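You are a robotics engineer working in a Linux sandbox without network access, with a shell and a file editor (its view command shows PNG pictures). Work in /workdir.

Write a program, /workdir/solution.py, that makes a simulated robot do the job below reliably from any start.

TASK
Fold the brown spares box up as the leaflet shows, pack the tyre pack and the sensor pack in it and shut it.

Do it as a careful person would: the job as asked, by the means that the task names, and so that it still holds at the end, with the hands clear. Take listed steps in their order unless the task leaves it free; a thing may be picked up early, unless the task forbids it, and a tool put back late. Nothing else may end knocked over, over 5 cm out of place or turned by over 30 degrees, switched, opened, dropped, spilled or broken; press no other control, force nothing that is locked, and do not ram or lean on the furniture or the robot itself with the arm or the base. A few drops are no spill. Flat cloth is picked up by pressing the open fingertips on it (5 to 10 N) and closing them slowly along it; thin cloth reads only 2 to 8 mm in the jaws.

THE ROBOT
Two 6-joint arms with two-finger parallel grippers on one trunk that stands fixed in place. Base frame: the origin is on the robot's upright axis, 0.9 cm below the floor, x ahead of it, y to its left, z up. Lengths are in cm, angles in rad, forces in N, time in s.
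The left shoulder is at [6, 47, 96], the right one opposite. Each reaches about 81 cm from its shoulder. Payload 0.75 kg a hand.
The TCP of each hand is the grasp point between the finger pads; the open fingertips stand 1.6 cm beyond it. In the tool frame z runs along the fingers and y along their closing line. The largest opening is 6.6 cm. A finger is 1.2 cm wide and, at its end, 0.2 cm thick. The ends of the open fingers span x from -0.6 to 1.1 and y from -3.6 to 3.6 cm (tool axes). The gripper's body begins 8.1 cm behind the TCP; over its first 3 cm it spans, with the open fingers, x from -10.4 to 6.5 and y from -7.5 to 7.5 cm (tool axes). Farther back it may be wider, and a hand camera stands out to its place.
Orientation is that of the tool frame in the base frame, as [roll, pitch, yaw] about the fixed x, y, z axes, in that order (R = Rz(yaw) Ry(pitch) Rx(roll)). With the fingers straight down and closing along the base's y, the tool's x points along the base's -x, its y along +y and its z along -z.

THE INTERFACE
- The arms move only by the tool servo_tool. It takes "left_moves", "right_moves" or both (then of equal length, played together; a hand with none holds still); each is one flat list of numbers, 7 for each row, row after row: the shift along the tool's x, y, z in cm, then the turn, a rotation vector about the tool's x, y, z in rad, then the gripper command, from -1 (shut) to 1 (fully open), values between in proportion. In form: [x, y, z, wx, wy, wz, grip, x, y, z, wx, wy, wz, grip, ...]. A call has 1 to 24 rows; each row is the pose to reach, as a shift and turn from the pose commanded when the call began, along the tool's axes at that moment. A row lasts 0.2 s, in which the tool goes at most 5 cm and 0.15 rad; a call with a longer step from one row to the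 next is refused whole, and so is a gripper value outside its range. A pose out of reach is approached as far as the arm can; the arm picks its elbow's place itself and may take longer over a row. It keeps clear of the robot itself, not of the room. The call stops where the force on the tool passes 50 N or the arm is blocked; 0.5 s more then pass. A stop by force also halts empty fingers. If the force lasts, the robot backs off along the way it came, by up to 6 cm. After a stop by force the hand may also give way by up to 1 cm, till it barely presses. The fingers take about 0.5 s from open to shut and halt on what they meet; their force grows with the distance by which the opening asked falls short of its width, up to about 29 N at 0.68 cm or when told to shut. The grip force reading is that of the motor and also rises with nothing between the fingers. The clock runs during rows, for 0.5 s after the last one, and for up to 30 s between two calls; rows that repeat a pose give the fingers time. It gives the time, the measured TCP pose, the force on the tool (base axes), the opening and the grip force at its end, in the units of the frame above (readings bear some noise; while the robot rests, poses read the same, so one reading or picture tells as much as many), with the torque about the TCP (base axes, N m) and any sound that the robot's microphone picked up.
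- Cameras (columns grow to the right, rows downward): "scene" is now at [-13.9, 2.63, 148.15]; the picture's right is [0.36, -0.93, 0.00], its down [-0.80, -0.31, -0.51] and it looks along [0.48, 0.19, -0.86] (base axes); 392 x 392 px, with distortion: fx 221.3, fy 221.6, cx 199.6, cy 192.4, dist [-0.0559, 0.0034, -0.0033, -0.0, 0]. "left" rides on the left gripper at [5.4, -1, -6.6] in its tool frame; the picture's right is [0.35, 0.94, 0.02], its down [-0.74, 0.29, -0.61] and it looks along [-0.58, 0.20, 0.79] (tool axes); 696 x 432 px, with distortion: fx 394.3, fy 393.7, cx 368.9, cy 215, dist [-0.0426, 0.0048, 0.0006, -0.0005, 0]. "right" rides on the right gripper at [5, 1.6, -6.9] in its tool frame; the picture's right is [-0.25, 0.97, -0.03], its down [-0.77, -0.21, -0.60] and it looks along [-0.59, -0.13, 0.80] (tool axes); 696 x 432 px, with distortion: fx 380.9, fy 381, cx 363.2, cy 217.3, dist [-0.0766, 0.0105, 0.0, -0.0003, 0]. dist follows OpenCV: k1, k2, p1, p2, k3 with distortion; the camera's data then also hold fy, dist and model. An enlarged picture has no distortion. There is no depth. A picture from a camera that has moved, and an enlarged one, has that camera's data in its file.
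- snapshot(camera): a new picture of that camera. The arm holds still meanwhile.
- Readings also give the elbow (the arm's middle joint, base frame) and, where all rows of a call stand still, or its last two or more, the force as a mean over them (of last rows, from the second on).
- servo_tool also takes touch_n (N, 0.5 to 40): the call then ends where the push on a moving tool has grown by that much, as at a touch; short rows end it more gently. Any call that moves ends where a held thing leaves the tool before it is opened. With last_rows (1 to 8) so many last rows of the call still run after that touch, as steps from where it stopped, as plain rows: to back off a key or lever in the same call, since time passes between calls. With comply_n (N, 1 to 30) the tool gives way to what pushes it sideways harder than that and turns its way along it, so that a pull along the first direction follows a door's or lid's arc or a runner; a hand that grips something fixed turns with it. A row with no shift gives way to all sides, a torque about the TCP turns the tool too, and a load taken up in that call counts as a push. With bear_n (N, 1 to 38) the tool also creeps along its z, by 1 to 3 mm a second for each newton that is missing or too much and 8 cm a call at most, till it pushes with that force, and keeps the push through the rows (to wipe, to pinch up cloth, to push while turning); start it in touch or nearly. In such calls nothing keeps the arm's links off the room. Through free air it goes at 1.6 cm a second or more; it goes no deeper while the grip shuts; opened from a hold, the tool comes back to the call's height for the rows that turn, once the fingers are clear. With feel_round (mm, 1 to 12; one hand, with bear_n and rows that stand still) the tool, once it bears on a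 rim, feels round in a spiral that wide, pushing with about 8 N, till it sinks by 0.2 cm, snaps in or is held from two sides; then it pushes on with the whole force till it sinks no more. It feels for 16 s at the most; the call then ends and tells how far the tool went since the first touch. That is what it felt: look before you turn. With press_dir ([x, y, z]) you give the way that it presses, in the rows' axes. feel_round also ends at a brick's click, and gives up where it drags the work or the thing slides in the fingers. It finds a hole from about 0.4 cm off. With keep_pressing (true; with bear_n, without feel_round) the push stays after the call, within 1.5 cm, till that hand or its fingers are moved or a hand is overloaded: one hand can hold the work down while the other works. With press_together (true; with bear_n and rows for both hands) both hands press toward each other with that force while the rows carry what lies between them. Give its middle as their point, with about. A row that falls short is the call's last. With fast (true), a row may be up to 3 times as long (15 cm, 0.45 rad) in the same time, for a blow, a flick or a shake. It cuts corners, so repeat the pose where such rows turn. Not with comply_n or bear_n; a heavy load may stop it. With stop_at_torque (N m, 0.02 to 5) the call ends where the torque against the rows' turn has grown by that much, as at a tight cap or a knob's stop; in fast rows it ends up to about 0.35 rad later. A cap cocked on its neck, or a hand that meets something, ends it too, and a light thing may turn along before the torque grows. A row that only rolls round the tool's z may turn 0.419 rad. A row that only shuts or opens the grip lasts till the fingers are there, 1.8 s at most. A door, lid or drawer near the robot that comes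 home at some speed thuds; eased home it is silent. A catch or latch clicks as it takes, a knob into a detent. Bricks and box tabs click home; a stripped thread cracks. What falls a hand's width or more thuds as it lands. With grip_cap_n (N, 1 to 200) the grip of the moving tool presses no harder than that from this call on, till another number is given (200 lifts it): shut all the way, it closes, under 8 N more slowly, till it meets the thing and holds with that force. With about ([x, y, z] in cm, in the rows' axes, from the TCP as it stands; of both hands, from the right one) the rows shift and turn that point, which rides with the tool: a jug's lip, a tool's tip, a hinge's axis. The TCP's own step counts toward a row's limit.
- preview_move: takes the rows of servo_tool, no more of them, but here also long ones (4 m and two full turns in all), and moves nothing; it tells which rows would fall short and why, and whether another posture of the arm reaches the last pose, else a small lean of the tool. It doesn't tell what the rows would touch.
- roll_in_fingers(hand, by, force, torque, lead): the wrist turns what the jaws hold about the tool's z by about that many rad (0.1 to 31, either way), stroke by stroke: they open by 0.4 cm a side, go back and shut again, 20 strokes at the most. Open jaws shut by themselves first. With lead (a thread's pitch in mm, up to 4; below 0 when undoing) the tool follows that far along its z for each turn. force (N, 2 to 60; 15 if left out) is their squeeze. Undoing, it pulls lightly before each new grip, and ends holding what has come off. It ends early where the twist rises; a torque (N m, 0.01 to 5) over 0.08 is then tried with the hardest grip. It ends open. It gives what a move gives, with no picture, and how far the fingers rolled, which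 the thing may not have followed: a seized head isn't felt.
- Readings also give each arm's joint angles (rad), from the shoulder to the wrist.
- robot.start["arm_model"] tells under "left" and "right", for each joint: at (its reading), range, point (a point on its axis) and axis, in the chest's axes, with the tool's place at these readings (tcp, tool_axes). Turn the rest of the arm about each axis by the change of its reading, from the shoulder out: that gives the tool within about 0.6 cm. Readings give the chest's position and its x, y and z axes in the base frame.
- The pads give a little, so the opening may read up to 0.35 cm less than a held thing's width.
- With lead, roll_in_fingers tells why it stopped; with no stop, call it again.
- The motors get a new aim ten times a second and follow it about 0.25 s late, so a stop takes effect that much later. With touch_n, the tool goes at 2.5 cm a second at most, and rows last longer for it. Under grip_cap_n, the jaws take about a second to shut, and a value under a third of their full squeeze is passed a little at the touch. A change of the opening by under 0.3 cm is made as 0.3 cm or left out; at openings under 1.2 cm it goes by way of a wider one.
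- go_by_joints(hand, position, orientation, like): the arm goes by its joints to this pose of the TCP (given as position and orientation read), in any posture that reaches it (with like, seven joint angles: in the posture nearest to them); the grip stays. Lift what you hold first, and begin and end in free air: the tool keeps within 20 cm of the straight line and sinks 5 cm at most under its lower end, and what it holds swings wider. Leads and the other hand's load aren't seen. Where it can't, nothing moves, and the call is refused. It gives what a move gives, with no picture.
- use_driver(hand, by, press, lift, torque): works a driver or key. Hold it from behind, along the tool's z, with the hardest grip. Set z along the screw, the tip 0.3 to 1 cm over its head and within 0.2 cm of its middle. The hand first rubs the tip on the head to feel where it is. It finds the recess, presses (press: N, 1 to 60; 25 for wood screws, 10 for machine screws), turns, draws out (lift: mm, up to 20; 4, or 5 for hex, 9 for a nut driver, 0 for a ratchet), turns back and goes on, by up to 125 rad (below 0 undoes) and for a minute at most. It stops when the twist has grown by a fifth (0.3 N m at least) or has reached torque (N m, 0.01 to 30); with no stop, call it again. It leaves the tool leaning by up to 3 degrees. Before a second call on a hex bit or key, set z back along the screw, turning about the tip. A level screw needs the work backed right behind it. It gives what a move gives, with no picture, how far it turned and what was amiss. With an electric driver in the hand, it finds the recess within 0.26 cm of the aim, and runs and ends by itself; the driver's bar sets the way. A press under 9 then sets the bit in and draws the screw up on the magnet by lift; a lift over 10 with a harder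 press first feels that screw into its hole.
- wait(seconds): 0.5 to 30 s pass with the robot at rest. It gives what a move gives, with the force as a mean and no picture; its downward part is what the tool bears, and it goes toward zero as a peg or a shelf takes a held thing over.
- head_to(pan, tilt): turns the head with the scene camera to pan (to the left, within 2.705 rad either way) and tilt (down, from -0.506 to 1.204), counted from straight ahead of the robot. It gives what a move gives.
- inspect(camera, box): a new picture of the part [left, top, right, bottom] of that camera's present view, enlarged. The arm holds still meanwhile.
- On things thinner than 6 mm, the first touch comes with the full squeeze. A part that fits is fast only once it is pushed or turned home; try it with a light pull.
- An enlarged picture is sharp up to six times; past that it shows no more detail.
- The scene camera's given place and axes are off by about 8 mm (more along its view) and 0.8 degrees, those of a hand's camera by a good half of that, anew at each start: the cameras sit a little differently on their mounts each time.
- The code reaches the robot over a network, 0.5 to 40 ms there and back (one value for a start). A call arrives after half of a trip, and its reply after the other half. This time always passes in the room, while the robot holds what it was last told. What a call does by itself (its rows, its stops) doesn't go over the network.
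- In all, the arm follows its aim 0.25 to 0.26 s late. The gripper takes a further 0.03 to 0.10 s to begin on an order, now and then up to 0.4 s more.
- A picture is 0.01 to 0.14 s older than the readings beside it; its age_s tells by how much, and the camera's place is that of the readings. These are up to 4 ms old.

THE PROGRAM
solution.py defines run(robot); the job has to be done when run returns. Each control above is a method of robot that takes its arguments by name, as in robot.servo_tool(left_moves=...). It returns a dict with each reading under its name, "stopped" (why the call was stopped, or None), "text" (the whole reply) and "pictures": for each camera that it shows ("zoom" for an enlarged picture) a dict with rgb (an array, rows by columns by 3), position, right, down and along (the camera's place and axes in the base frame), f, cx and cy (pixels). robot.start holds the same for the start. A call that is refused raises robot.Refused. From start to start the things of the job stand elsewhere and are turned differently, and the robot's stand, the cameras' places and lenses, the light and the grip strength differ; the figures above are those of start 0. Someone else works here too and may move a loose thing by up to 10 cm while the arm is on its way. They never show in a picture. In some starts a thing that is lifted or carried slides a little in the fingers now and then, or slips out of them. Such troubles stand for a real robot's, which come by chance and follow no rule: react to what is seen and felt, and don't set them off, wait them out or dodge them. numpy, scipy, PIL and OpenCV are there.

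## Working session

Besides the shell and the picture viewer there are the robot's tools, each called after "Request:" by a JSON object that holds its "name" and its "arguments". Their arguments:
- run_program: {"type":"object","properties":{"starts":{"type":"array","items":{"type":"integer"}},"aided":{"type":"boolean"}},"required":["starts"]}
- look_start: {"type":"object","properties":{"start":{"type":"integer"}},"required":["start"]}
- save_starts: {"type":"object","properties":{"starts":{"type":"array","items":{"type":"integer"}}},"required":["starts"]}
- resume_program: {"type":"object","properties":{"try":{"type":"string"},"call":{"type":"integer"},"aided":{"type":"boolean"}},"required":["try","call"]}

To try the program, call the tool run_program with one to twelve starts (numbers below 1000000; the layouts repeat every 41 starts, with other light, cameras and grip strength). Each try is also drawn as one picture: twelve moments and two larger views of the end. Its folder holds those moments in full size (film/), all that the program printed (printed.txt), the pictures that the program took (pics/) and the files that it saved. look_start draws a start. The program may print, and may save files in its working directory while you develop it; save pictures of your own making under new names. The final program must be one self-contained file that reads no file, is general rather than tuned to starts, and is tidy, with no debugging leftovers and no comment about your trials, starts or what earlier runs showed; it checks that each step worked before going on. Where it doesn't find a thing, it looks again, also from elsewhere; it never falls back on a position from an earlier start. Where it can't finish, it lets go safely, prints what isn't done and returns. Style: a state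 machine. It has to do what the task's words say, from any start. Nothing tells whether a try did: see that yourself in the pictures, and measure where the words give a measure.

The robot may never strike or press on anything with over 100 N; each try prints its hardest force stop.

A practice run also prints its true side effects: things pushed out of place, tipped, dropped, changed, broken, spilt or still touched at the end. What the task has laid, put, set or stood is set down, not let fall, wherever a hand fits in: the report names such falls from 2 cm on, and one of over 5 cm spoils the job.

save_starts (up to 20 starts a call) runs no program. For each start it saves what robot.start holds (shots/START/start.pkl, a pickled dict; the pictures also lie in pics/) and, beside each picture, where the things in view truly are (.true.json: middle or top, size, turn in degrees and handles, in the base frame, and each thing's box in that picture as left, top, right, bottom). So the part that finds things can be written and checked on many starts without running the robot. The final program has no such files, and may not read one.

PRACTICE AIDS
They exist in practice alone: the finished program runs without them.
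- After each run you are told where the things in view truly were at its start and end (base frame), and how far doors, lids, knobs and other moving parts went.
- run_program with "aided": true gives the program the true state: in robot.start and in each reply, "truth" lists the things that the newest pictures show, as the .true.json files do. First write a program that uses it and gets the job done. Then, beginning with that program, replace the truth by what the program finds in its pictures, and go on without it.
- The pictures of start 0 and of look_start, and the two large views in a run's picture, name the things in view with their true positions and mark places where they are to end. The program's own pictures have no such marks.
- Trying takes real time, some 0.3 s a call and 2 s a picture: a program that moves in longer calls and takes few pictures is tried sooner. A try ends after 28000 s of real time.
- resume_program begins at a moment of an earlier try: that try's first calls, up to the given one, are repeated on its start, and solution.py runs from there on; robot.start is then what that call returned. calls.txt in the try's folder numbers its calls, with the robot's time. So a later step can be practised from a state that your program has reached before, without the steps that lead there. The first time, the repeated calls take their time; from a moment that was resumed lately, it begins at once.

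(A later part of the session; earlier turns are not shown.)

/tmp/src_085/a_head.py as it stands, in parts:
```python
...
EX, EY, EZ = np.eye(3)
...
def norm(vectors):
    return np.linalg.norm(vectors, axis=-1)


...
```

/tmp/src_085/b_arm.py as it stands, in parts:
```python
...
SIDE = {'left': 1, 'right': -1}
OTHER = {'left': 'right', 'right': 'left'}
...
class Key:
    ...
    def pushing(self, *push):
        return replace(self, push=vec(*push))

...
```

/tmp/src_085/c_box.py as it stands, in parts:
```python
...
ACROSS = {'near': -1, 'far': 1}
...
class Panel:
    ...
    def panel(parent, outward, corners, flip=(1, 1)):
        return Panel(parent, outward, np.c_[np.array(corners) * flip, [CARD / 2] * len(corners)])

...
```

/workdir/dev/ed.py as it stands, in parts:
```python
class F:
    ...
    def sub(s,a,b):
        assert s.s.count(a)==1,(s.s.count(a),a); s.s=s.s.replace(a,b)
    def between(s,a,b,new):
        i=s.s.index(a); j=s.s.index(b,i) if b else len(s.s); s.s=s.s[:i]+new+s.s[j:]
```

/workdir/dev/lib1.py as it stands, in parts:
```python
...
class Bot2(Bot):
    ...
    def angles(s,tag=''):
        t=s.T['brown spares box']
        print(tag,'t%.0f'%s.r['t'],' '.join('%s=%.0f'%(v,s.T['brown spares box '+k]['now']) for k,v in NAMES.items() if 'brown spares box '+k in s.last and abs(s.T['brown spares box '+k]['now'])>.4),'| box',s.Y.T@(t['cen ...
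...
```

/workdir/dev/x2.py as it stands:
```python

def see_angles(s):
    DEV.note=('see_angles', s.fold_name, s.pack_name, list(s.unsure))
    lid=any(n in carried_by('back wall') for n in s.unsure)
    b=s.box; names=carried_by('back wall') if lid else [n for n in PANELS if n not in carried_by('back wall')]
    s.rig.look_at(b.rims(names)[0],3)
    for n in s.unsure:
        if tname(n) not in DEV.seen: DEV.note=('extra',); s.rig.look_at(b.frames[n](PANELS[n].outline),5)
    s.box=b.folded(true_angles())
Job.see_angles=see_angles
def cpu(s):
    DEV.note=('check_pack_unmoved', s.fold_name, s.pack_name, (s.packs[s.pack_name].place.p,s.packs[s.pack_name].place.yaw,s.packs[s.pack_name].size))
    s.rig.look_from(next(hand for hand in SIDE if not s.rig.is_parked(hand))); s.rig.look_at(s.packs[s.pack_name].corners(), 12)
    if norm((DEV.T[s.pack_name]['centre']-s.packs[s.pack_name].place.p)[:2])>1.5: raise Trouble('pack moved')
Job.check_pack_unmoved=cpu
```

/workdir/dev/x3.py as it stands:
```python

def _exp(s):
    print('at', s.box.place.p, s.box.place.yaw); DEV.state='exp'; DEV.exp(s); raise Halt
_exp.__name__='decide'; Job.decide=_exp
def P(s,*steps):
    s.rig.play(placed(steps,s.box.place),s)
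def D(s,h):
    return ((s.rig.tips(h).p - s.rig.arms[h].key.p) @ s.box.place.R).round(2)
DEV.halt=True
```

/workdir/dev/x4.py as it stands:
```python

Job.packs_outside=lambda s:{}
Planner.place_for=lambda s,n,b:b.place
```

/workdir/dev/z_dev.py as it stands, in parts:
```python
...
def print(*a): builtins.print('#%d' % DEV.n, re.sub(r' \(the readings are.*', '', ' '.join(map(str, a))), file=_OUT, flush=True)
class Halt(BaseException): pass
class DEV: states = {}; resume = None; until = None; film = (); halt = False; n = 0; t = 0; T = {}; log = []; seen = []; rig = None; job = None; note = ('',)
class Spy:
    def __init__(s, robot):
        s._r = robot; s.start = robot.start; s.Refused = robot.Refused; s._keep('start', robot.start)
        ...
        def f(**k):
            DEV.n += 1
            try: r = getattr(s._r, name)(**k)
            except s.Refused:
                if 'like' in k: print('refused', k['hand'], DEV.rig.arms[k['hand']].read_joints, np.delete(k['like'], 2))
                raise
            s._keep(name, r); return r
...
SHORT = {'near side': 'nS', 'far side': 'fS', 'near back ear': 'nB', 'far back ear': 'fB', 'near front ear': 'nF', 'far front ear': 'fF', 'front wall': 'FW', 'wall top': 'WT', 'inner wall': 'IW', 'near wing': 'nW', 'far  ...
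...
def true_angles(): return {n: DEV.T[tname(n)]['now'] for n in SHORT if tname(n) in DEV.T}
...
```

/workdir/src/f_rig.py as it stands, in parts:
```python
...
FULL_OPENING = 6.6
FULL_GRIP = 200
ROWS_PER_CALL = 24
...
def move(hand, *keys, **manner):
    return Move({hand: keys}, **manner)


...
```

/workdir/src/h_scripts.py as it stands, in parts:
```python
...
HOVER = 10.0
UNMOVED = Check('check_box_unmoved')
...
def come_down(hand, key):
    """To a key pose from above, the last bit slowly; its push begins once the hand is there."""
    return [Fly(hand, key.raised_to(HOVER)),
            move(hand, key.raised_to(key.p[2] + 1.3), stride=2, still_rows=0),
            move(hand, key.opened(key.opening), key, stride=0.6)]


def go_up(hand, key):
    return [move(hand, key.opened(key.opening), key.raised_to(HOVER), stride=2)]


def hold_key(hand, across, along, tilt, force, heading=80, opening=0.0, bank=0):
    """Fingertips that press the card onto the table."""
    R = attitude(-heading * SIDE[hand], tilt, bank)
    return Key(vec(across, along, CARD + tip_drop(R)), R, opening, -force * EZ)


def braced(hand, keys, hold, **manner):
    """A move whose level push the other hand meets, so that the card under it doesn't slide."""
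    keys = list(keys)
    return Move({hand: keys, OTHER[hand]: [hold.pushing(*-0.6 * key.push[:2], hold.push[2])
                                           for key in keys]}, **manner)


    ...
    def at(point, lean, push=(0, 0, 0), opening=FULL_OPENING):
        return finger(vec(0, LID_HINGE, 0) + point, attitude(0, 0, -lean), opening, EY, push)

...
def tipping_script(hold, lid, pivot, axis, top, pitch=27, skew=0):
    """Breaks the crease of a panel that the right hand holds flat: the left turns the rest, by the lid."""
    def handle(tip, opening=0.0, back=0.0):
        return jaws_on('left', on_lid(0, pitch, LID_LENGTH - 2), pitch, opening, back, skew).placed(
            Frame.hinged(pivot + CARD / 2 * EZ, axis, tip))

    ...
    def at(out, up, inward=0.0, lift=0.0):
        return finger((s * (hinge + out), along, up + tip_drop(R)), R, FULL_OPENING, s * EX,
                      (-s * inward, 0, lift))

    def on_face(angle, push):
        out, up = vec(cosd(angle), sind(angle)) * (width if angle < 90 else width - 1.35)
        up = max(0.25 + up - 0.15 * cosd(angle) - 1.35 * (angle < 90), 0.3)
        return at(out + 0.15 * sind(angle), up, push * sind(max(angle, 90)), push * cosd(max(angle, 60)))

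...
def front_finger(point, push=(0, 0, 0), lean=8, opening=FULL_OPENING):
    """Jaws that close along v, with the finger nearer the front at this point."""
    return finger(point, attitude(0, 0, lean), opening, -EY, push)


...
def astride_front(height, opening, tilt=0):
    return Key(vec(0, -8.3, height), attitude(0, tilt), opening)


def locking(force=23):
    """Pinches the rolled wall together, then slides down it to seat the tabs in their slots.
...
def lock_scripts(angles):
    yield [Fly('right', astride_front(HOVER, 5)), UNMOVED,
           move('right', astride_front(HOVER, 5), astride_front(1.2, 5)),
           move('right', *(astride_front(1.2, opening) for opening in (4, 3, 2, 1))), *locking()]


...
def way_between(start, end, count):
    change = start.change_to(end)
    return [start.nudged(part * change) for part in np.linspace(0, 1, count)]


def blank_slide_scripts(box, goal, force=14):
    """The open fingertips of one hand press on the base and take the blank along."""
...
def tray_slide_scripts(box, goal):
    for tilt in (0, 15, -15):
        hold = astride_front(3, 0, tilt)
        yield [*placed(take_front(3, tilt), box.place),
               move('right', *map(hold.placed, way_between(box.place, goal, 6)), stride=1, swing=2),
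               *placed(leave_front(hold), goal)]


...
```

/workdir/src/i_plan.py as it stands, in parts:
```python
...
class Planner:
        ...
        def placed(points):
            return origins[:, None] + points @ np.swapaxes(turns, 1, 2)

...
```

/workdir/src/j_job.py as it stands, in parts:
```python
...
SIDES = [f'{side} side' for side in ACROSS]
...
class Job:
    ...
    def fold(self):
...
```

```bash
cd /workdir && cat dev/ed.py && python3 - <<'EOF'
import sys; sys.path.insert(0,'dev')
from ed import F
with F('h') as f:
    f.between('def locking(', 'def lock_scripts(', '''def locking(force=23):
    """Pinches the rolled wall together and lets go while pushing down, which seats the tabs in their slots."""
    pinch, loose, steps = astride_front(1.3, 0), astride_front(1.5, 1.8), []
    pressed = pinch.pushing(0, 0, -force)
    for grip in (FULL_GRIP, 14, FULL_GRIP):
        step = partial(move, 'right', grip=grip, unless_clicked=True)
        steps += [step(pinch, still_rows=5), step(*[pressed] * 4, replace(pressed, opening=1.3), still_rows=3),
                  step(loose)]
    return [*steps, move('right', loose, astride_front(2.8, 3), astride_front(7, 3),
                         front_finger((0, -15, HOVER), opening=3), stride=2)]


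''')
    f.between('def blank_slide_scripts(', 'def tray_slide_scripts(', '''def blank_slide_scripts(box, goal, force=8):
    """The open fingertips of one hand press on the base and take the blank along."""
    along = 0 if any(box.angles[f'{side} back ear'] > 20 for side in ACROSS) else 6
    for hand, heading, tilt in itertools.product(SIDE, (80, 100, 55), (15, 30, 42)):
        press = hold_key(hand, 0, along, tilt, force, heading, FULL_OPENING)
        keys = [press.placed(place) for place in way_between(box.place, goal, 6)]
        travel = keys[-1].p - keys[0].p
        push = press.push + 0.5 * force * travel / max(norm(travel), 2)
        yield [*placed(come_down(hand, press), box.place), UNMOVED,
               move(hand, *(key.pushing(*push) for key in keys), stride=0.6, swing=2, bearing=force - 2),
               *placed(go_up(hand, press), goal)]


''')
with F('f') as f:
    f.sub("    carrying: bool = False\n", "    bearing: float = 0.0\n    carrying: bool = False\n")
    f.sub("batch, moves = rows[:ROWS_PER_CALL], {}", "batch, moves = rows[:ROWS_PER_CALL], dict(bear_n=step.bearing) if step.bearing else {}")
EOF
grep -n "def lock" -A3 src/h_scripts.py | head; dev/rs 092_start10 117 "DEV.halt=True; DEV.film=['shift']; DEV.rows=8; DEV.until=lambda s:s.tries['shift']>0" x2.py
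```

```text
class F:
    def __init__(s,n):
        import glob; s.p=(glob.glob(f'/workdir/src/{n}_*.py') or [f'/workdir/dev/{n}'])[0]; s.s=open(s.p).read()
    def __enter__(s): return s
    def __exit__(s,t,*a):
        if t is None: open(s.p,'w').write(s.s)
    def sub(s,a,b):
        assert s.s.count(a)==1,(s.s.count(a),a); s.s=s.s.replace(a,b)
    def between(s,a,b,new):
        i=s.s.index(a); j=s.s.index(b,i) if b else len(s.s); s.s=s.s[:i]+new+s.s[j:]
348:def locking(force=23):
349-    """Pinches the rolled wall together and lets go while pushing down, which seats the tabs in their slots."""
350-    pinch, loose, steps = astride_front(1.3, 0), astride_front(1.5, 1.8), []
351-    pressed = pinch.pushing(0, 0, -force)
--
360:def lock_scripts(angles):
361-    yield [Fly('right', astride_front(HOVER, 5)), UNMOVED,
362-           move('right', astride_front(HOVER, 5), astride_front(1.2, 5)),
363-           move('right', *(astride_front(1.2, opening) for opening in (4, 3, 2, 1))), *locking()]
/workdir/runs/092_start10
```

Request:
{"name": "resume_program", "arguments": {"try": "092_start10", "call": 117, "aided": true}}

```text
start 10: the program ran to its end; ended at 164 s after 31 calls; force stops 0; side effects: none; picture: runs/100_start10/film.png
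truly, at the start (base frame, cm): brown spares box middle [27.5, 10.9, 73.6], turned 4.0 degrees; tyre pack middle [39.8, -25.6, 74.3], turned -67.0 degrees; brown spares box inside top [27.5, 11.1, 73.7], turned 4.0 degrees; sensor pack middle [52.7, -5.4, 74.4], turned 99.0 degrees; brown spares box right side middle [38.8, 11.8, 73.6], turned to -0.0 degrees (shut 90.0, open 0.0); brown spares box back wall middle [26.7, 22.2, 73.6], turned to -0.0 degrees (shut 90.0, open 0.0); brown spares box right back ear middle [37.9, 23.0, 73.6], turned to 0.0 degrees (shut 90.0, open 0.0); brown spares box front wall middle [28.4, -0.4, 73.6], turned to -0.0 degrees (shut 90.0, open 0.0); brown spares box right front ear middle [39.6, 0.5, 73.6], turned to -0.0 degrees (shut 90.0, open 0.0); brown spares box wall top middle [28.6, -3.4, 73.6], turned to -0.0 degrees (shut 90.0, open 0.0); brown spares box lid middle [25.9, 33.0, 73.6], turned to 0.0 degrees (shut 90.0, open 0.0); brown spares box right lid wing middle [36.1, 34.1, 73.6], turned to 0.0 degrees (shut 90.0, open 0.0); spares box leaflet middle [59.6, 25.7, 86.7], turned -85.0 degrees; brown spares box inner wall middle [28.8, -6.3, 73.6], turned to -0.0 degrees (shut 90.0, open 0.0); brown spares box lid flap middle [25.1, 43.3, 73.6], turned to 0.0 degrees (shut 90.0, open 0.0)
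truly, at the end (base frame, cm): brown spares box middle [31.2, 3.6, 73.6], turned 3.0 degrees; tyre pack middle [61.7, -32.2, 74.3], turned -165.0 degrees; brown spares box inside top [31.2, 3.7, 73.7], turned 3.0 degrees; sensor pack middle [63.3, -21.6, 74.4], turned 24.0 degrees; brown spares box lid flap middle [29.6, 36.0, 73.6], turned to 0.0 degrees (shut 90.0, open 0.0); brown spares box lid middle [30.1, 25.7, 73.6], turned to 0.0 degrees (shut 90.0, open 0.0); brown spares box right lid wing middle [40.3, 26.5, 73.6], turned to 0.0 degrees (shut 90.0, open 0.0); spares box leaflet middle [59.6, 25.7, 86.7], turned -85.0 degrees; brown spares box back wall middle [30.7, 14.9, 73.6], turned to -0.0 degrees (shut 90.0, open 0.0); brown spares box right back ear middle [42.0, 15.4, 73.6], turned to 0.0 degrees (shut 90.0, open 0.0); brown spares box inner wall middle [32.1, -13.7, 73.6], turned to 0.0 degrees (shut 90.0, open 0.0)
truly, parts that move: brown spares box right side turns from 90 (shut) to 0 (open) degrees: -0 at the start, -0 to -0 on the way, 0 at the end; brown spares box back wall turns from 90 (shut) to 0 (open) degrees: -0 at the start, -0 to -0 on the way, -0 at the end; brown spares box right back ear turns from 90 (shut) to 0 (open) degrees: 0 at the start, 0 to 0 on the way, 0 at the end; brown spares box front wall turns from 90 (shut) to 0 (open) degrees: -0 at the start, -0 to -0 on the way, 0 at the end; brown spares box right front ear turns from 90 (shut) to 0 (open) degrees: -0 at the start, -0 to -0 on the way, -0 at the end; brown spares box wall top turns from 90 (shut) to 0 (open) degrees: -0 at the start, -0 to -0 on the way, 0 at the end; brown spares box lid turns from 90 (shut) to 0 (open) degrees: 0 at the start, 0 to 0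 on the way, 0 at the end; brown spares box right lid wing turns from 90 (shut) to 0 (open) degrees: 0 at the start, 0 to 0 on the way, 0 at the end
```

```bash
cd /workdir && dev/o
```

```text
== 100_start10
#121 at 27.4 10.8 5 > shift 40 -16 18
#124     l d[-0.1 -0.  -0.1] F[-2  4  4]
#126     l d[-0.1  0.   0.3] F[-1  3 17]
#129     l d[-7.9 24.7  0.4] F[-4  7  4]
#131     moved[ 0.8 -1.5 -0.2] l d[-6.1 20.4  0.4] F[-5 11  9]
#133     moved[ 1.3 -2.9 -0.2] l d[-4.9 16.   0.3] F[-5  9  5]
#135     moved[ 1.8 -4.2 -0.4] l d[-3.3 11.7  0.3] F[-6 12  8]
#137     moved[ 2.2 -5.2 -0.7] l d[-1.9  7.3  0.3] F[-6 15  8]
#139     moved[ 2.7 -6.7 -1.3] l d[-0.5  2.9  0.3] F[-7 16  7]
#141     moved[ 3.  -7.5 -1.5] l d[0.1 1.2 0.3] F[-8 18  8]
#148 at 31.1 3.6 3 > shift 40 -16 18
#148 sim 163 real 45 cpu 9
```

```bash
cd /workdir && sed -i 's/def blank_slide_scripts(box, goal, force=8)/def blank_slide_scripts(box, goal, force=16)/' src/h_scripts.py && dev/rs 092_start10 117 "DEV.halt=True; DEV.film=['shift']; DEV.rows=8; DEV.until=lambda s:s.tries['shift']>0" x2.py
```

```text
/workdir/runs/092_start10
```

Request:
{"name": "resume_program", "arguments": {"try": "092_start10", "call": 117, "aided": true}}

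```text
start 10: the program ran to its end; ended at 166 s after 32 calls; force stops 0; side effects: none; picture: runs/101_start10/film.png
truly, at the start (base frame, cm): brown spares box middle [27.5, 10.9, 73.6], turned 4.0 degrees; tyre pack middle [39.8, -25.6, 74.3], turned -67.0 degrees; brown spares box inside top [27.5, 11.1, 73.7], turned 4.0 degrees; sensor pack middle [52.7, -5.4, 74.4], turned 99.0 degrees; brown spares box right side middle [38.8, 11.8, 73.6], turned to -0.0 degrees (shut 90.0, open 0.0); brown spares box back wall middle [26.7, 22.2, 73.6], turned to -0.0 degrees (shut 90.0, open 0.0); brown spares box right back ear middle [37.9, 23.0, 73.6], turned to 0.0 degrees (shut 90.0, open 0.0); brown spares box front wall middle [28.4, -0.4, 73.6], turned to -0.0 degrees (shut 90.0, open 0.0); brown spares box right front ear middle [39.6, 0.5, 73.6], turned to -0.0 degrees (shut 90.0, open 0.0); brown spares box wall top middle [28.6, -3.4, 73.6], turned to -0.0 degrees (shut 90.0, open 0.0); brown spares box lid middle [25.9, 33.0, 73.6], turned to 0.0 degrees (shut 90.0, open 0.0); brown spares box right lid wing middle [36.1, 34.1, 73.6], turned to 0.0 degrees (shut 90.0, open 0.0); spares box leaflet middle [59.6, 25.7, 86.7], turned -85.0 degrees; brown spares box inner wall middle [28.8, -6.3, 73.6], turned to -0.0 degrees (shut 90.0, open 0.0); brown spares box lid flap middle [25.1, 43.3, 73.6], turned to 0.0 degrees (shut 90.0, open 0.0)
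truly, at the end (base frame, cm): brown spares box middle [34.1, -2.2, 73.6], turned 4.0 degrees; tyre pack middle [61.7, -32.2, 74.3], turned -165.0 degrees; brown spares box inside top [34.1, -2.0, 73.7], turned 4.0 degrees; sensor pack middle [63.3, -21.6, 74.4], turned 24.0 degrees; brown spares box lid flap middle [31.6, 30.2, 73.6], turned to 0.0 degrees (shut 90.0, open 0.0); brown spares box lid middle [32.4, 19.9, 73.6], turned to 0.0 degrees (shut 90.0, open 0.0); brown spares box right lid wing middle [42.6, 21.0, 73.6], turned to 0.0 degrees (shut 90.0, open 0.0); brown spares box inner wall middle [35.5, -19.4, 73.6], turned to 0.0 degrees (shut 90.0, open 0.0); spares box leaflet middle [59.6, 25.7, 86.7], turned -85.0 degrees; brown spares box left lid wing middle [22.2, 19.4, 73.6], turned to 0.0 degrees (shut 90.0, open 0.0); brown spares box wall top middle [35.2, -16.5, 73.6], turned to 0.0 degrees (shut 90.0, open 0.0)
truly, parts that move: brown spares box right side turns from 90 (shut) to 0 (open) degrees: -0 at the start, -0 to 0.1 on the way, 0.1 at the end; brown spares box back wall turns from 90 (shut) to 0 (open) degrees: -0 at the start, -0 to 0.1 on the way, -0 at the end; brown spares box right back ear turns from 90 (shut) to 0 (open) degrees: 0 at the start, 0 to 0.1 on the way, 0.1 at the end; brown spares box front wall turns from 90 (shut) to 0 (open) degrees: -0 at the start, -0 to 0.1 on the way, 0 at the end; brown spares box right front ear turns from 90 (shut) to 0 (open) degrees: -0 at the start, -0 to -0 on the way, 0 at the end; brown spares box wall top turns from 90 (shut) to 0 (open) degrees: -0 at the start, -0 to -0 on the way, 0 at the end; brown spares box lid turns from 90 (shut) to 0 (open) degrees: 0 at the start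, -0.1 to 0 on the way, 0 at the end; brown spares box right lid wing turns from 90 (shut) to 0 (open) degrees: 0 at the start, 0 to 0 on the way, 0 at the end
```

```bash
cd /workdir && dev/o
```

```text
== 101_start10
#121 at 27.4 10.8 5 > shift 40 -16 18
#124     l d[-0.1  0.1 -0.1] F[-2  4  5]
#126     l d[-0.1  0.   0.3] F[-1  2 25]
#129     l d[-8.2 25.7  0.5] F[-3  7  5]
#131     moved[ 1.  -1.8  0.1] l d[-6.4 21.2  0.3] F[-12  25  27]
#133     moved[ 1.8 -3.6  0.2] l d[-5.2 17.1  0.4] F[-5 10  6]
#135     moved[ 3.  -6.4  0.6] l d[-3.4 12.9  0.3] F[-7 16 15]
#137     moved[ 4.  -9.2  0.3] l d[-1.9  8.7  0.3] F[-7 18 14]
#139     moved[  5.  -12.1   0.2] l d[-0.5  4.3  0.2] F[-7 18 12]
#141     moved[  5.5 -13.5   0.1] l d[0.3 2.1 0.3] F[-8 21 13]
#149 at 34.1 -2.2 5 > calibrate t[ 62. -32.]
#149 sim 165 real 47 cpu 9
```

```bash
cd /workdir && sed -i 's/def blank_slide_scripts(box, goal, force=16)/def blank_slide_scripts(box, goal, force=14)/' src/h_scripts.py; cut -c1-150 runs/092_start1/out.txt | sed -n 6,40p; for r in runs/092_*; do echo -n "$r: "; grep -A1 "side lift" $r/out.txt | grep -oE "(nS|fS|nW|fW|BW)=[0-9]+" | tr '\n' ' '; echo; done
```

```text
#132 at 42.7 -11.8 7 ERR[-0.07  0.22 -0.04] > calibrate t[ 39. -41.]
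#208 cal [0.55 0.41 0.06 0.5 ]
#208 leaflet [68. 22.] -10
#211 > lid
#232 LID=32 > far side lift
#253 fS=29 fW=9 LID=28 > near side lift
#273 nS=27 at 43.0 -13.2 3 > shift 40 -8 0
#285 at 40.0 -7.2 0 > far side
#302 fS=85 fB=-7 fF=-7 ERR[-0.2   0.02  0.09] > near side
#319 nS=89 nB=-19 nF=-19 > near back ear
#336 nS=84 nB=92 > far back ear
#353 fS=78 nB=85 fB=90 > near front ear
#369 nF=87 > far front ear
#385 fF=83 > front wall lift
#404 FW=22 > front
#422 FW=29 WT=58 > roll
#447   MSG ['heard: click, click']
#456 nS=90 fS=89 fF=90 FW=90 WT=81 IW=98 > near back ear
#475 nB=97 > near wing
#490 LID=11 > near wing
#505 LID=6 > near wing
#520 > near wing
#520 sim 842 real 791 cpu 41
runs/092_start0: 
runs/092_start1: fS=29 fW=9 nS=27 
runs/092_start10: 
runs/092_start11: fS=31 fW=16 nS=32 nW=18 
runs/092_start13: fS=31 fW=16 nS=32 nW=18 
runs/092_start2: 
runs/092_start3: fS=29 fW=11 nS=30 nW=14 
runs/092_start4: fS=31 fW=15 nS=31 nW=17 
runs/092_start53: fS=30 fW=13 nS=30 nW=16 
runs/092_start7: fS=30 fW=14 nS=31 nW=15 
runs/092_start8: fS=30 fW=12 nS=31 nW=17 
runs/092_start9: fS=31 fW=16 nS=32 nW=19 
```

```bash
cd /workdir && python3 - <<'EOF'
import sys; sys.path.insert(0,'dev')
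from ed import F
with F('h') as f:
    f.sub("move('left', *map(handle, np.linspace(0, top, 12)), dwell=4),", "move('left', *(handle(tip).pushing(0, 0, -force * tip / top) for tip in np.linspace(0, top, 12)),\n                 dwell=4),")
    f.sub("def tipping_script(hold, lid, pivot, axis, top, pitch=27, skew=0):","def tipping_script(hold, lid, pivot, axis, top, pitch=27, skew=0, force=0):")
    f.sub("s * EY, 62, skew=skew)","s * EY, 64, skew=skew, force=6)")
EOF
dev/rs 092_start1 253 "DEV.halt=True; DEV.film=['near side lift']; DEV.rows=6; DEV.only='left'; DEV.below=30; DEV.view=[[-16,-17,0],[12,34,12]]; DEV.until=lambda s:s.tries['near side lift']>0" x2.py x4.py
```

```text
/workdir/runs/092_start1
```

Request:
{"name": "resume_program", "arguments": {"try": "092_start1", "call": 253, "aided": true}}

```text
start 1: the program ran to its end; ended at 377 s after 47 calls; force stops 0; side effects: none; picture: runs/102_start1/film.png
truly, at the start (base frame, cm): brown spares box middle [46.5, 9.9, 74.0], turned -9.0 degrees; tyre pack middle [38.0, -14.6, 74.7], turned -71.0 degrees; brown spares box inside top [46.6, 10.0, 74.1], turned -9.0 degrees; sensor pack middle [33.5, -27.1, 74.7], turned -150.0 degrees; brown spares box inner wall middle [43.9, -7.2, 74.0], turned to -0.0 degrees (shut 90.0, open 0.0); brown spares box wall top middle [44.3, -4.3, 74.0], turned to -0.0 degrees (shut 90.0, open 0.0); brown spares box front wall middle [44.8, -1.3, 74.0], turned to -0.0 degrees (shut 90.0, open 0.0); brown spares box left front ear middle [33.6, 0.5, 74.0], turned to -0.0 degrees (shut 90.0, open 0.0); brown spares box right front ear middle [56.0, -3.0, 74.0], turned to -0.0 degrees (shut 90.0, open 0.0); brown spares box left side middle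 [35.4, 11.6, 74.0], turned to 0.0 degrees (shut 90.0, open 0.0); brown spares box left back ear middle [37.1, 22.7, 74.0], turned to 0.0 degrees (shut 90.0, open 0.0); brown spares box right side middle [57.7, 8.1, 74.0], turned to -0.0 degrees (shut 90.0, open 0.0); brown spares box back wall middle [48.3, 21.0, 74.0], turned to -0.0 degrees (shut 90.0, open 0.0); brown spares box left lid wing middle [39.9, 33.6, 74.0], turned to 0.0 degrees (shut 90.0, open 0.0)
truly, at the end (base frame, cm): brown spares box middle [42.8, -13.4, 74.0], turned 3.0 degrees; tyre pack middle [38.1, -41.7, 74.7], turned -171.0 degrees; brown spares box inside top [42.8, -13.2, 74.1], turned 3.0 degrees; sensor pack middle [28.7, -36.0, 74.7], turned -164.0 degrees; brown spares box inner wall middle [43.9, -30.6, 74.1], turned to -0.0 degrees (shut 90.0, open 0.0); brown spares box left front ear middle [32.5, -25.3, 75.2], turned to 0.4 degrees (shut 90.0, open 0.0); brown spares box wall top middle [43.7, -27.7, 74.1], turned to -0.0 degrees (shut 90.0, open 0.0); brown spares box lid flap middle [41.0, 16.9, 82.4], turned to -1.0 degrees (shut 90.0, open 0.0); brown spares box front wall middle [43.5, -24.7, 74.0], turned to 0.9 degrees (shut 90.0, open 0.0); brown spares box right front ear middle [54.5, -24.0, 75.2], turned to 0.1 degrees (shut 90.0, open 0.0); brown spares box left side middle [31.8, -14.1, 75.2], turned to 26.9 degrees (shut 90.0, open 0.0)
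truly, parts that move: brown spares box inner wall turns from 90 (shut) to 0 (open) degrees: -0 at the start, -0 to -0 on the way, -0 at the end; brown spares box wall top turns from 90 (shut) to 0 (open) degrees: -0 at the start, -0 to -0 on the way, -0 at the end; brown spares box front wall turns from 90 (shut) to 0 (open) degrees: -0 at the start, -0 to 7.4 on the way, 0.9 at the end; brown spares box left front ear turns from 90 (shut) to 0 (open) degrees: -0 at the start, -0 to 0.4 on the way, 0.4 at the end; brown spares box right front ear turns from 90 (shut) to 0 (open) degrees: -0 at the start, -0.9 to 0.1 on the way, 0.1 at the end; brown spares box left side turns from 90 (shut) to 0 (open) degrees: 0 at the start, 0 to 51.2 on the way, 26.9 at the end; brown spares box left back ear turns from 90 (shut) to 0 (open) degrees: 0 at the start, 0 to 0 on the way, 0 at the end; brown spares box right side turns from 90 (shut) to 0 (open) degrees: -0 at the start, -0 to 54.4 on the way, 28.5 at the end
```

```bash
cd /workdir && dev/o
```

```text
== 102_start1
#257 fS=29 fW=9 LID=28 at 43.2 -11.7 7 > near side lift
#265     l d[0.1 4.7 2.7] F[-4  4  4]
#267     l d[ 0.2  0.  -0. ] F[-4  5  6]
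#269     l d[ 0.2  0.  -0.1] F[ 0 -1  4]
#271     nS=14 FW=2 BW=2 LID=25 moved[-0.3  0.1  0.7] l d[ 8.8  0.1 -2.2] F[ 8 -4 -8]
#273     nS=30 nW=2 moved[-1.2  0.1  1.1] l d[ 6.   0.2 -0.8] F[ 8 -3 -3]
#275     nS=37 nW=6 moved[-1.6 -0.2 -0.2] l d[ 3.   0.7 -0.7] F[4 2 6]
#277     nS=51 nW=20 BW=6 LID=23 moved[-3.2 -0.3 -0.2] l d[ 0.4  0.6 -0.6] F[5 1 7]
#280     nS=37 nW=9 FL=-2 LID=26 moved[-1.3 -0.8 -3.7] l d[-0.8 -0.   0.3] F[ -3   0 -11]
#282     nS=33 BW=4 moved[-0.9 -0.9 -3.2] l d[ 0.1 -0.1  0.1] F[-3  2 -6]
#286     nS=27 BW=-0 LID=29 moved[-0.4 -1.  -3.9] l d[-2.5 -8.3 -1.8] F[-6  3  4]
#288     LID=28 moved[-0.  -1.2 -3.4] l d[ 0.2 -8.3 -4.2] F[-6  2  4]
#290     l d[-0.  -3.3 -1.8] F[ 6 -4 -8]
#292     l d[-0.   0.1  0.2] F[ 6 -3 -6]
#300 nS=27 nW=9 at 43.4 -13.0 4 > far side
#300 sim 376 real 63 cpu 8
```

```bash
cd /workdir && cat dev/p2.py; dev/mk; cd dev; python3 p2.py "side lift" | cut -c1-200 | head -30; cd ..; sed -i 's/s \* EY, 64, skew=skew, force=6)/s * EY, 68, 33, skew=skew, force=3)/' src/h_scripts.py; dev/mk; cd dev;  python3 p2.py "side lift" | cut -c1-200| head -30
```

```text
from L import *
R=pickle.load(open('/workdir/dev/rooms.pkl','rb'))
def room(i):
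    bp,by,table,lp,ly,pk=R[i]
    if i==18: lp,ly=(72.2,-.4,74),-6
    if i==14: lp,ly=(53,18,74),-15
    return Room(bp[2],table,Frame.level(*lp,ly))
if __name__=='__main__':
    rm=room(1); pl=Planner(rm); places=[Frame.level(x,y,rm.height,w) for x,y,w in ((40,-4,-6),(38,-4,0),(36,-4,0),(40,-8,0),(40,0,6))]
    for n,S in pl.scripts.items():
        if len(sys.argv)>1 and not re.search(sys.argv[1],n): continue
        for sc in S[:6]:
            low=min((k.p+HAND_HULL@k.R.T)[:,2].min() for h in SIDE for k in keys_of(sc,h))
            P=placed(sc,places[0]); print(n,'low %.1f'%low,script_margin(sc,rm,places).round(1),[posture_margins(h,*stacked(keys_of(P,h))).round(1) for h in SIDE if keys_of(P,h)])
far side lift low 2.5 [-3.5  3.8  5.2  1.8 -7.1] [array([ -3.5, -23.9]), array([4.1, 4.1])]
far side lift low 2.4 [-3.5  3.8  5.2  1.8 -2.1] [array([ -3.5, -23.9]), array([4.8, 4.8])]
far side lift low 2.5 [-3.5  3.8  5.2  1.8  0.3] [array([ -3.5, -23.9]), array([6.2, 6.2])]
far side lift low 2.4 [-3.5  3.8  5.2  1.8  2.1] [array([ -3.5, -23.9]), array([7., 7.])]
far side lift low 2.5 [-3.5  0.7  2.6  0.9 -7. ] [array([ -3.5, -23.9]), array([1.2, 1.2])]
far side lift low 2.4 [-3.5  0.9  2.6  0.8 -8.1] [array([ -3.5, -23.9]), array([1.6, 1.6])]
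near side lift low 4.3 [-0.4 -3.2 -4.6 -0.4 -5.5] [array([1.7, 1.7]), array([-0.4, -0.4])]
near side lift low 2.4 [ 0.9 -3.2 -4.6 -0.4 -5.5] [array([1.7, 1.7]), array([-3.7,  1.8])]
near side lift low 4.3 [-0.2 -3.2 -4.6 -1.8 -5.5] [array([1.7, 1.7]), array([0.1, 0.1])]
near side lift low 2.4 [-0.5 -3.2 -4.6 -0.4 -5.5] [array([1.7, 1.7]), array([-0.7,  0.2])]
near side lift low 4.3 [ 1.7 -3.2 -4.6 -0.4 -5.5] [array([1.7, 1.7]), array([2.2, 2.2])]
near side lift low 2.4 [ 1.7 -3.2 -4.6 -0.4 -5.5] [array([1.7, 1.7]), array([3.6, 5.1])]
far side lift low 2.7 [-8.5  0.4  2.3 -3.  -7.1] [array([ -8.5, -28.5]), array([4.1, 4.1])]
far side lift low 2.4 [-8.5  0.4  2.3 -3.  -2.1] [array([ -8.5, -28.5]), array([4.8, 4.8])]
far side lift low 2.7 [-8.5  0.4  2.3 -3.   0.3] [array([ -8.5, -28.5]), array([6.2, 6.2])]
far side lift low 2.4 [-8.5  0.4  2.3 -3.   2.1] [array([ -8.5, -28.5]), array([7., 7.])]
far side lift low 2.7 [-8.5  0.4  2.3 -3.  -7. ] [array([ -8.5, -28.5]), array([1.2, 1.2])]
far side lift low 2.4 [-8.5  0.4  2.3 -3.  -8.1] [array([ -8.5, -28.5]), array([1.6, 1.6])]
near side lift low 4.3 [-1.5 -5.3 -6.3 -2.1 -7.2] [array([-1.5, -1.5]), array([-0.4, -0.4])]
near side lift low 2.4 [-1.5 -5.3 -6.3 -2.1 -7.2] [array([-1.5, -1.5]), array([-3.7,  1.8])]
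near side lift low 4.3 [-1.5 -5.3 -6.3 -2.1 -7.2] [array([-1.5, -1.5]), array([0.1, 0.1])]
near side lift low 2.4 [-1.5 -5.3 -6.3 -2.1 -7.2] [array([-1.5, -1.5]), array([-0.7,  0.2])]
near side lift low 4.3 [-1.5 -5.3 -6.3 -2.1 -7.2] [array([-1.5, -1.5]), array([2.2, 2.2])]
near side lift low 2.4 [-1.5 -5.3 -6.3 -2.1 -7.2] [array([-1.5, -1.5]), array([3.6, 5.1])]
```

```bash
cd /workdir && python3 - <<'EOF'
import sys; sys.path.insert(0,'dev')
from ed import F
with F('h') as f:
    f.sub("s * EY, 68, 33, skew=skew, force=3)","s * EY, 63, skew=skew, force=5)")
    f.sub("1.35 * (angle < 90), 0.3)","1.35 * (angle < 90), 0.15)")
    f.sub("""braced(hand, (on_face(angle, 3.5 + 3 * (angle > 130)) for angle in np.linspace(now - 3, top, 20)),
                   hold, dwell=dwell),""","""braced(hand, (on_face(angle, np.interp(angle, (20, 50, 125, 135), (9, 3.5, 3.5, 6.5)))
                          for angle in (now, *np.linspace(now, top, 20))), hold, dwell=dwell),""")
EOF
cat > dev/x7.py <<'EOF'

def do(s,*names):
    for n in names:
        s.fold_name=n; DEV.state='fold'; DEV.shown={}; s.fold(); print(n, {SHORT[k]:round(v) for k,v in true_angles().items() if abs(v)>2}, s.box.place.p[:2], round(s.box.place.yaw))
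EOF
dev/rs 102 300 "DEV.film=['near wing','far wing']; DEV.rows=6; DEV.only='left'; DEV.below=3; DEV.view=[[-14,10,0],[14,34,8]]; DEV.exp=lambda s:do(s,'near wing','far wing')" x2.py x3.py x4.py x7.py
```

```text
/workdir/runs/102_start1
```

Request:
{"name": "resume_program", "arguments": {"try": "102_start1", "call": 300, "aided": true}}

```text
start 1: the program ran to its end; ended at 464 s after 68 calls; force stops 0; side effects: none; picture: runs/103_start1/film.png
truly, at the start (base frame, cm): brown spares box middle [46.5, 9.9, 74.0], turned -9.0 degrees; tyre pack middle [38.0, -14.6, 74.7], turned -71.0 degrees; brown spares box inside top [46.6, 10.0, 74.1], turned -9.0 degrees; sensor pack middle [33.5, -27.1, 74.7], turned -150.0 degrees; brown spares box inner wall middle [43.9, -7.2, 74.0], turned to -0.0 degrees (shut 90.0, open 0.0); brown spares box wall top middle [44.3, -4.3, 74.0], turned to -0.0 degrees (shut 90.0, open 0.0); brown spares box front wall middle [44.8, -1.3, 74.0], turned to -0.0 degrees (shut 90.0, open 0.0); brown spares box left front ear middle [33.6, 0.5, 74.0], turned to -0.0 degrees (shut 90.0, open 0.0); brown spares box right front ear middle [56.0, -3.0, 74.0], turned to -0.0 degrees (shut 90.0, open 0.0); brown spares box left side middle [35.4, 11.6, 74.0], turned to 0.0 degrees (shut 90.0, open 0.0); brown spares box left back ear middle [37.1, 22.7, 74.0], turned to 0.0 degrees (shut 90.0, open 0.0); brown spares box right side middle [57.7, 8.1, 74.0], turned to -0.0 degrees (shut 90.0, open 0.0); brown spares box back wall middle [48.3, 21.0, 74.0], turned to -0.0 degrees (shut 90.0, open 0.0); brown spares box left lid wing middle [39.9, 33.6, 74.0], turned to 0.0 degrees (shut 90.0, open 0.0)
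truly, at the end (base frame, cm): brown spares box middle [43.0, -11.6, 74.0], turned 10.0 degrees; tyre pack middle [38.1, -41.7, 74.7], turned -171.0 degrees; brown spares box inside top [43.0, -11.5, 74.2], turned 10.0 degrees; sensor pack middle [28.7, -36.0, 74.7], turned -164.0 degrees; brown spares box left front ear middle [34.2, -24.6, 75.4], turned to 0.5 degrees (shut 90.0, open 0.0); brown spares box inner wall middle [46.0, -28.6, 74.0], turned to -0.0 degrees (shut 90.0, open 0.0); brown spares box lid flap middle [37.4, 20.3, 75.4], turned to 1.2 degrees (shut 90.0, open 0.0); brown spares box wall top middle [45.5, -25.7, 74.0], turned to -0.0 degrees (shut 90.0, open 0.0); brown spares box front wall middle [44.9, -22.8, 74.0], turned to 0.5 degrees (shut 90.0, open 0.0); brown spares box left side middle [32.3, -13.5, 75.5], turned to 32.2 degrees (shut 90.0, open 0.0)
truly, parts that move: brown spares box inner wall turns from 90 (shut) to 0 (open) degrees: -0 at the start, -0 to -0 on the way, -0 at the end; brown spares box wall top turns from 90 (shut) to 0 (open) degrees: -0 at the start, -0 to -0 on the way, -0 at the end; brown spares box front wall turns from 90 (shut) to 0 (open) degrees: -0 at the start, -0 to 2.6 on the way, 0.5 at the end; brown spares box left front ear turns from 90 (shut) to 0 (open) degrees: -0 at the start, -0 to 0.5 on the way, 0.5 at the end; brown spares box right front ear turns from 90 (shut) to 0 (open) degrees: -0 at the start, -0 to 0.1 on the way, 0.1 at the end; brown spares box left side turns from 90 (shut) to 0 (open) degrees: 0 at the start, 0 to 60.5 on the way, 32.2 at the end; brown spares box left back ear turns from 90 (shut) to 0 (open) degrees: 0 at the start, 0 to 0.1 on the way, 0 at the end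; brown spares box right side turns from 90 (shut) to 0 (open) degrees: -0 at the start, -0 to 28.8 on the way, 28.5 at the end
```

```bash
cd /workdir && dev/o
```

```text
== 103_start1
#304 at [ 43.15 -11.71  73.88] 7.493778604582307
#313     nS=32 nW=20 FL=1 BW=-4 LID=3 moved[-0.1 -0.1  0.5] l d[-0.3 -0.  -0.2] F[-3  4  6]
#315     nW=44 moved[-0.2 -0.1 -0.1] l d[-6.1 -0.3 -0.1] F[-9  3 -7] r d[ 0.1 -0.1  0. ] F[ 3 -1 26]
#317     nW=80 moved[-0.4  0.  -1.2] l d[-3.7  0.   1.7] F[-10   7   0] r d[ 0.2 -0.1  0.1] F[10  6 19]
#319     nW=121 l d[-1.2 -0.1  1.3] F[-9  5  6] r d[0.1 0.  0. ] F[10  7 17]
#321     nW=155 l d[ 0.1  0.1 -0.1] F[-6  2  8] r d[ 0.1 -0.   0. ] F[ 6  6 17]
#336 near wing {'nS': 32, 'fS': 28, 'nW': 93, 'fW': 9, 'LID': 7} [ 42.79 -11.68] 6
#345     LID=2 moved[-0.2 -0.1  0.6] l d[-0.2 -0.3  0.4] F[-8  5  5]
#347     fW=24 moved[0.2 0.1 2.4] l d[ 6.2 -0.2 -0.4] F[17 -5 -7] r d[-0.3  0.  -0. ] F[-2  3 20]
#349     fW=58 moved[0.8 0.4 4.8] l d[4.2 0.3 1.7] F[15 -6 -6] r d[-0.3  0.2  0.1] F[-3  0 25]
#351     fW=96 l d[1.4 0.1 1.4] F[12 -5 -1] r d[-0.3  0.2  0.1] F[ 5  9 23]
#353     fW=157 l d[-0.7  0.  -0.5] F[ 3 -1  8] r d[-0.2  0.2  0.1] F[ 1  5 22]
#368 far wing {'nS': 32, 'fS': 28, 'nW': 93, 'fW': 95, 'BW': -2, 'LID': 6} [ 43.33 -11.17] 10
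#368 sim 463 real 86 cpu 9
```

```bash
cd /workdir && python3 - <<'EOF'
import sys; sys.path.insert(0,'dev')
from ed import F
with F('h') as f:
    f.sub("(20, 50, 125, 135), (9, 3.5, 3.5, 6.5)","(20, 40, 125, 135), (6, 3.5, 3.5, 6.5)")
    f.sub("""        hold, first = hold_key(OTHER[hand], 0, -2.8 * e, hold_tilt, 15), at(start, 0.8, 5)
""","""        hold, first = hold_key(OTHER[hand], 0, -hold_along * e, hold_tilt, 15), at(start, 0.8, 5)
""")
    f.sub("for twist, (tilt, hold_tilt) in itertools.product((0, 12, 24), ((35, 34), (41, 41))):","for twist, (tilt, hold_tilt, hold_along) in itertools.product((0, 12, 24), ((35, 34, 2.7), (41, 41, 1))):")
with F('j') as f:
    f.sub("""        if panel != name:
            return angles[panel] > 12
""","""        if panel != name:
            wing_is_flat = panel in SIDES and angles[panel] < 45 and angles[panel.replace('side', 'wing')] < 9
            return angles[panel] > 12 and not (wing_is_flat and self.tries[name] < 3)
""")
EOF
cut -c1-150 runs/092_start2/out.txt; cat src/e_room.py | sed -n 1,60p
```

```text
#81 cal [-0.46 -0.18  0.25 -0.01]
#81 leaflet [51. 25.] 4
#86 at 30.3 18.6 6 > clear t[47. -9.]
#102 > clear s[36. -5.]
#118 > shift 36 -16 12
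#131 at 36.6 -16.0 13 ERR[-0.06  0.25 -0.35] > calibrate t[ 60. -25.]
#204 cal [-0.54 -0.03  0.31 -0.11]
#204 leaflet [51. 25.] 4
#207 > clear t[ 60. -25.]
#222 > clear t[ 64. -23.]
#236 > clear t[ 64. -20.]
#240 clear: pack moved
#241     moved[0.  0.  0.3] r d[0.  0.2 0.4] F[4 0 3]
#241 sim 281 real 289 cpu 32
# ---------------------------------------------------------------- the table and what stands on it

LEAFLET_HALF_WIDTH, LEAFLET_DEPTH, LEAFLET_HEIGHT, LEAFLET_LEAN = 21.0, 19.3, 26.5, 27.0
PACK_HEIGHT = 1.8
COLOUR_STRENGTHS = (0.7, 0.45, 0.28)
PACK_SIZES = {'tyre pack': (9.8, 5.0), 'sensor pack': (7.0, 4.5)}


def hull_of(points, tolerance=0.3):
    """The outline round points as seen from above, counterclockwise."""
    hull = cv2.convexHull(np.asarray(points, np.float32)[:, :2].copy())
    return cv2.approxPolyDP(hull, tolerance, True)[:, 0].astype(float)


def depth_inside(outline, points):
    edges = np.roll(outline, -1, 0) - outline
    inward = edges[:, ::-1] * (-1, 1) / norm(edges)[:, None]
    return (points[..., :2] @ inward.T - (outline * inward).sum(1)).min(-1)


@dataclass
class Room:
    """The table's height and outline, and the leaflet's frame at the middle of its foot."""
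    height: float
    table: np.ndarray
    leaflet: Frame

    def off_leaflet(self, points):
        back, aside, _ = np.moveaxis(self.leaflet.local(points), -1, 0)
        up = points[..., 2] - self.height
        return np.maximum.reduce([up * sind(LEAFLET_LEAN) - back * cosd(LEAFLET_LEAN),
                                  abs(aside) - LEAFLET_HALF_WIDTH, up - LEAFLET_HEIGHT,
                                  back - LEAFLET_DEPTH])

    def hand_margin(self, hand, tips, R):
        """How many cm a run of fingertip poses has to spare, in the arm's reach and in the room."""
        hull = tips[..., None, :] + HAND_HULL @ np.swapaxes(R, -1, -2)
        platform = np.maximum(hull[..., 0] - PLATFORM_EDGE, hull[..., 2] - PLATFORM_TOP - 2) - 0.3
        clear = np.minimum(np.minimum(platform, self.off_leaflet(hull) - 1).min(-1),
                           self.off_leaflet(tips) - 2)
        return np.minimum(posture_margins(hand, tips, R).max(0), clear.min(-1))


def find_leaflet(picture, height):
    def outline_at(place):
        slope = vec(sind(LEAFLET_LEAN), 0, cosd(LEAFLET_LEAN))
        edge = [(aside * EY, -slope) for aside in np.arange(-20, 20.1, 0.5)]
        edge += [(s * LEAFLET_HALF_WIDTH * EY + up * slope, s * EY)
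                 for s in (-1, 1) for up in np.arange(1, 18, 0.5)]
        points, out = zip(*edge)
        return place(points), np.array(out) @ place.R.T

    blue = picture.rgb[..., 2].copy()
    table = picture.read(blue, picture.project(level_grid((28, 60), (-30, 55), height, 2)))
    paleness = 0.3 * np.log(np.maximum(blue, np.percentile(table, 30)))
    place = Frame.level(62, 15, height, 0)
    for reach, swing in ((28, 40), (12, 6), (3, 4)):
        place = search_place(picture, paleness, outline_at, place, reach, swing)
    return place
```

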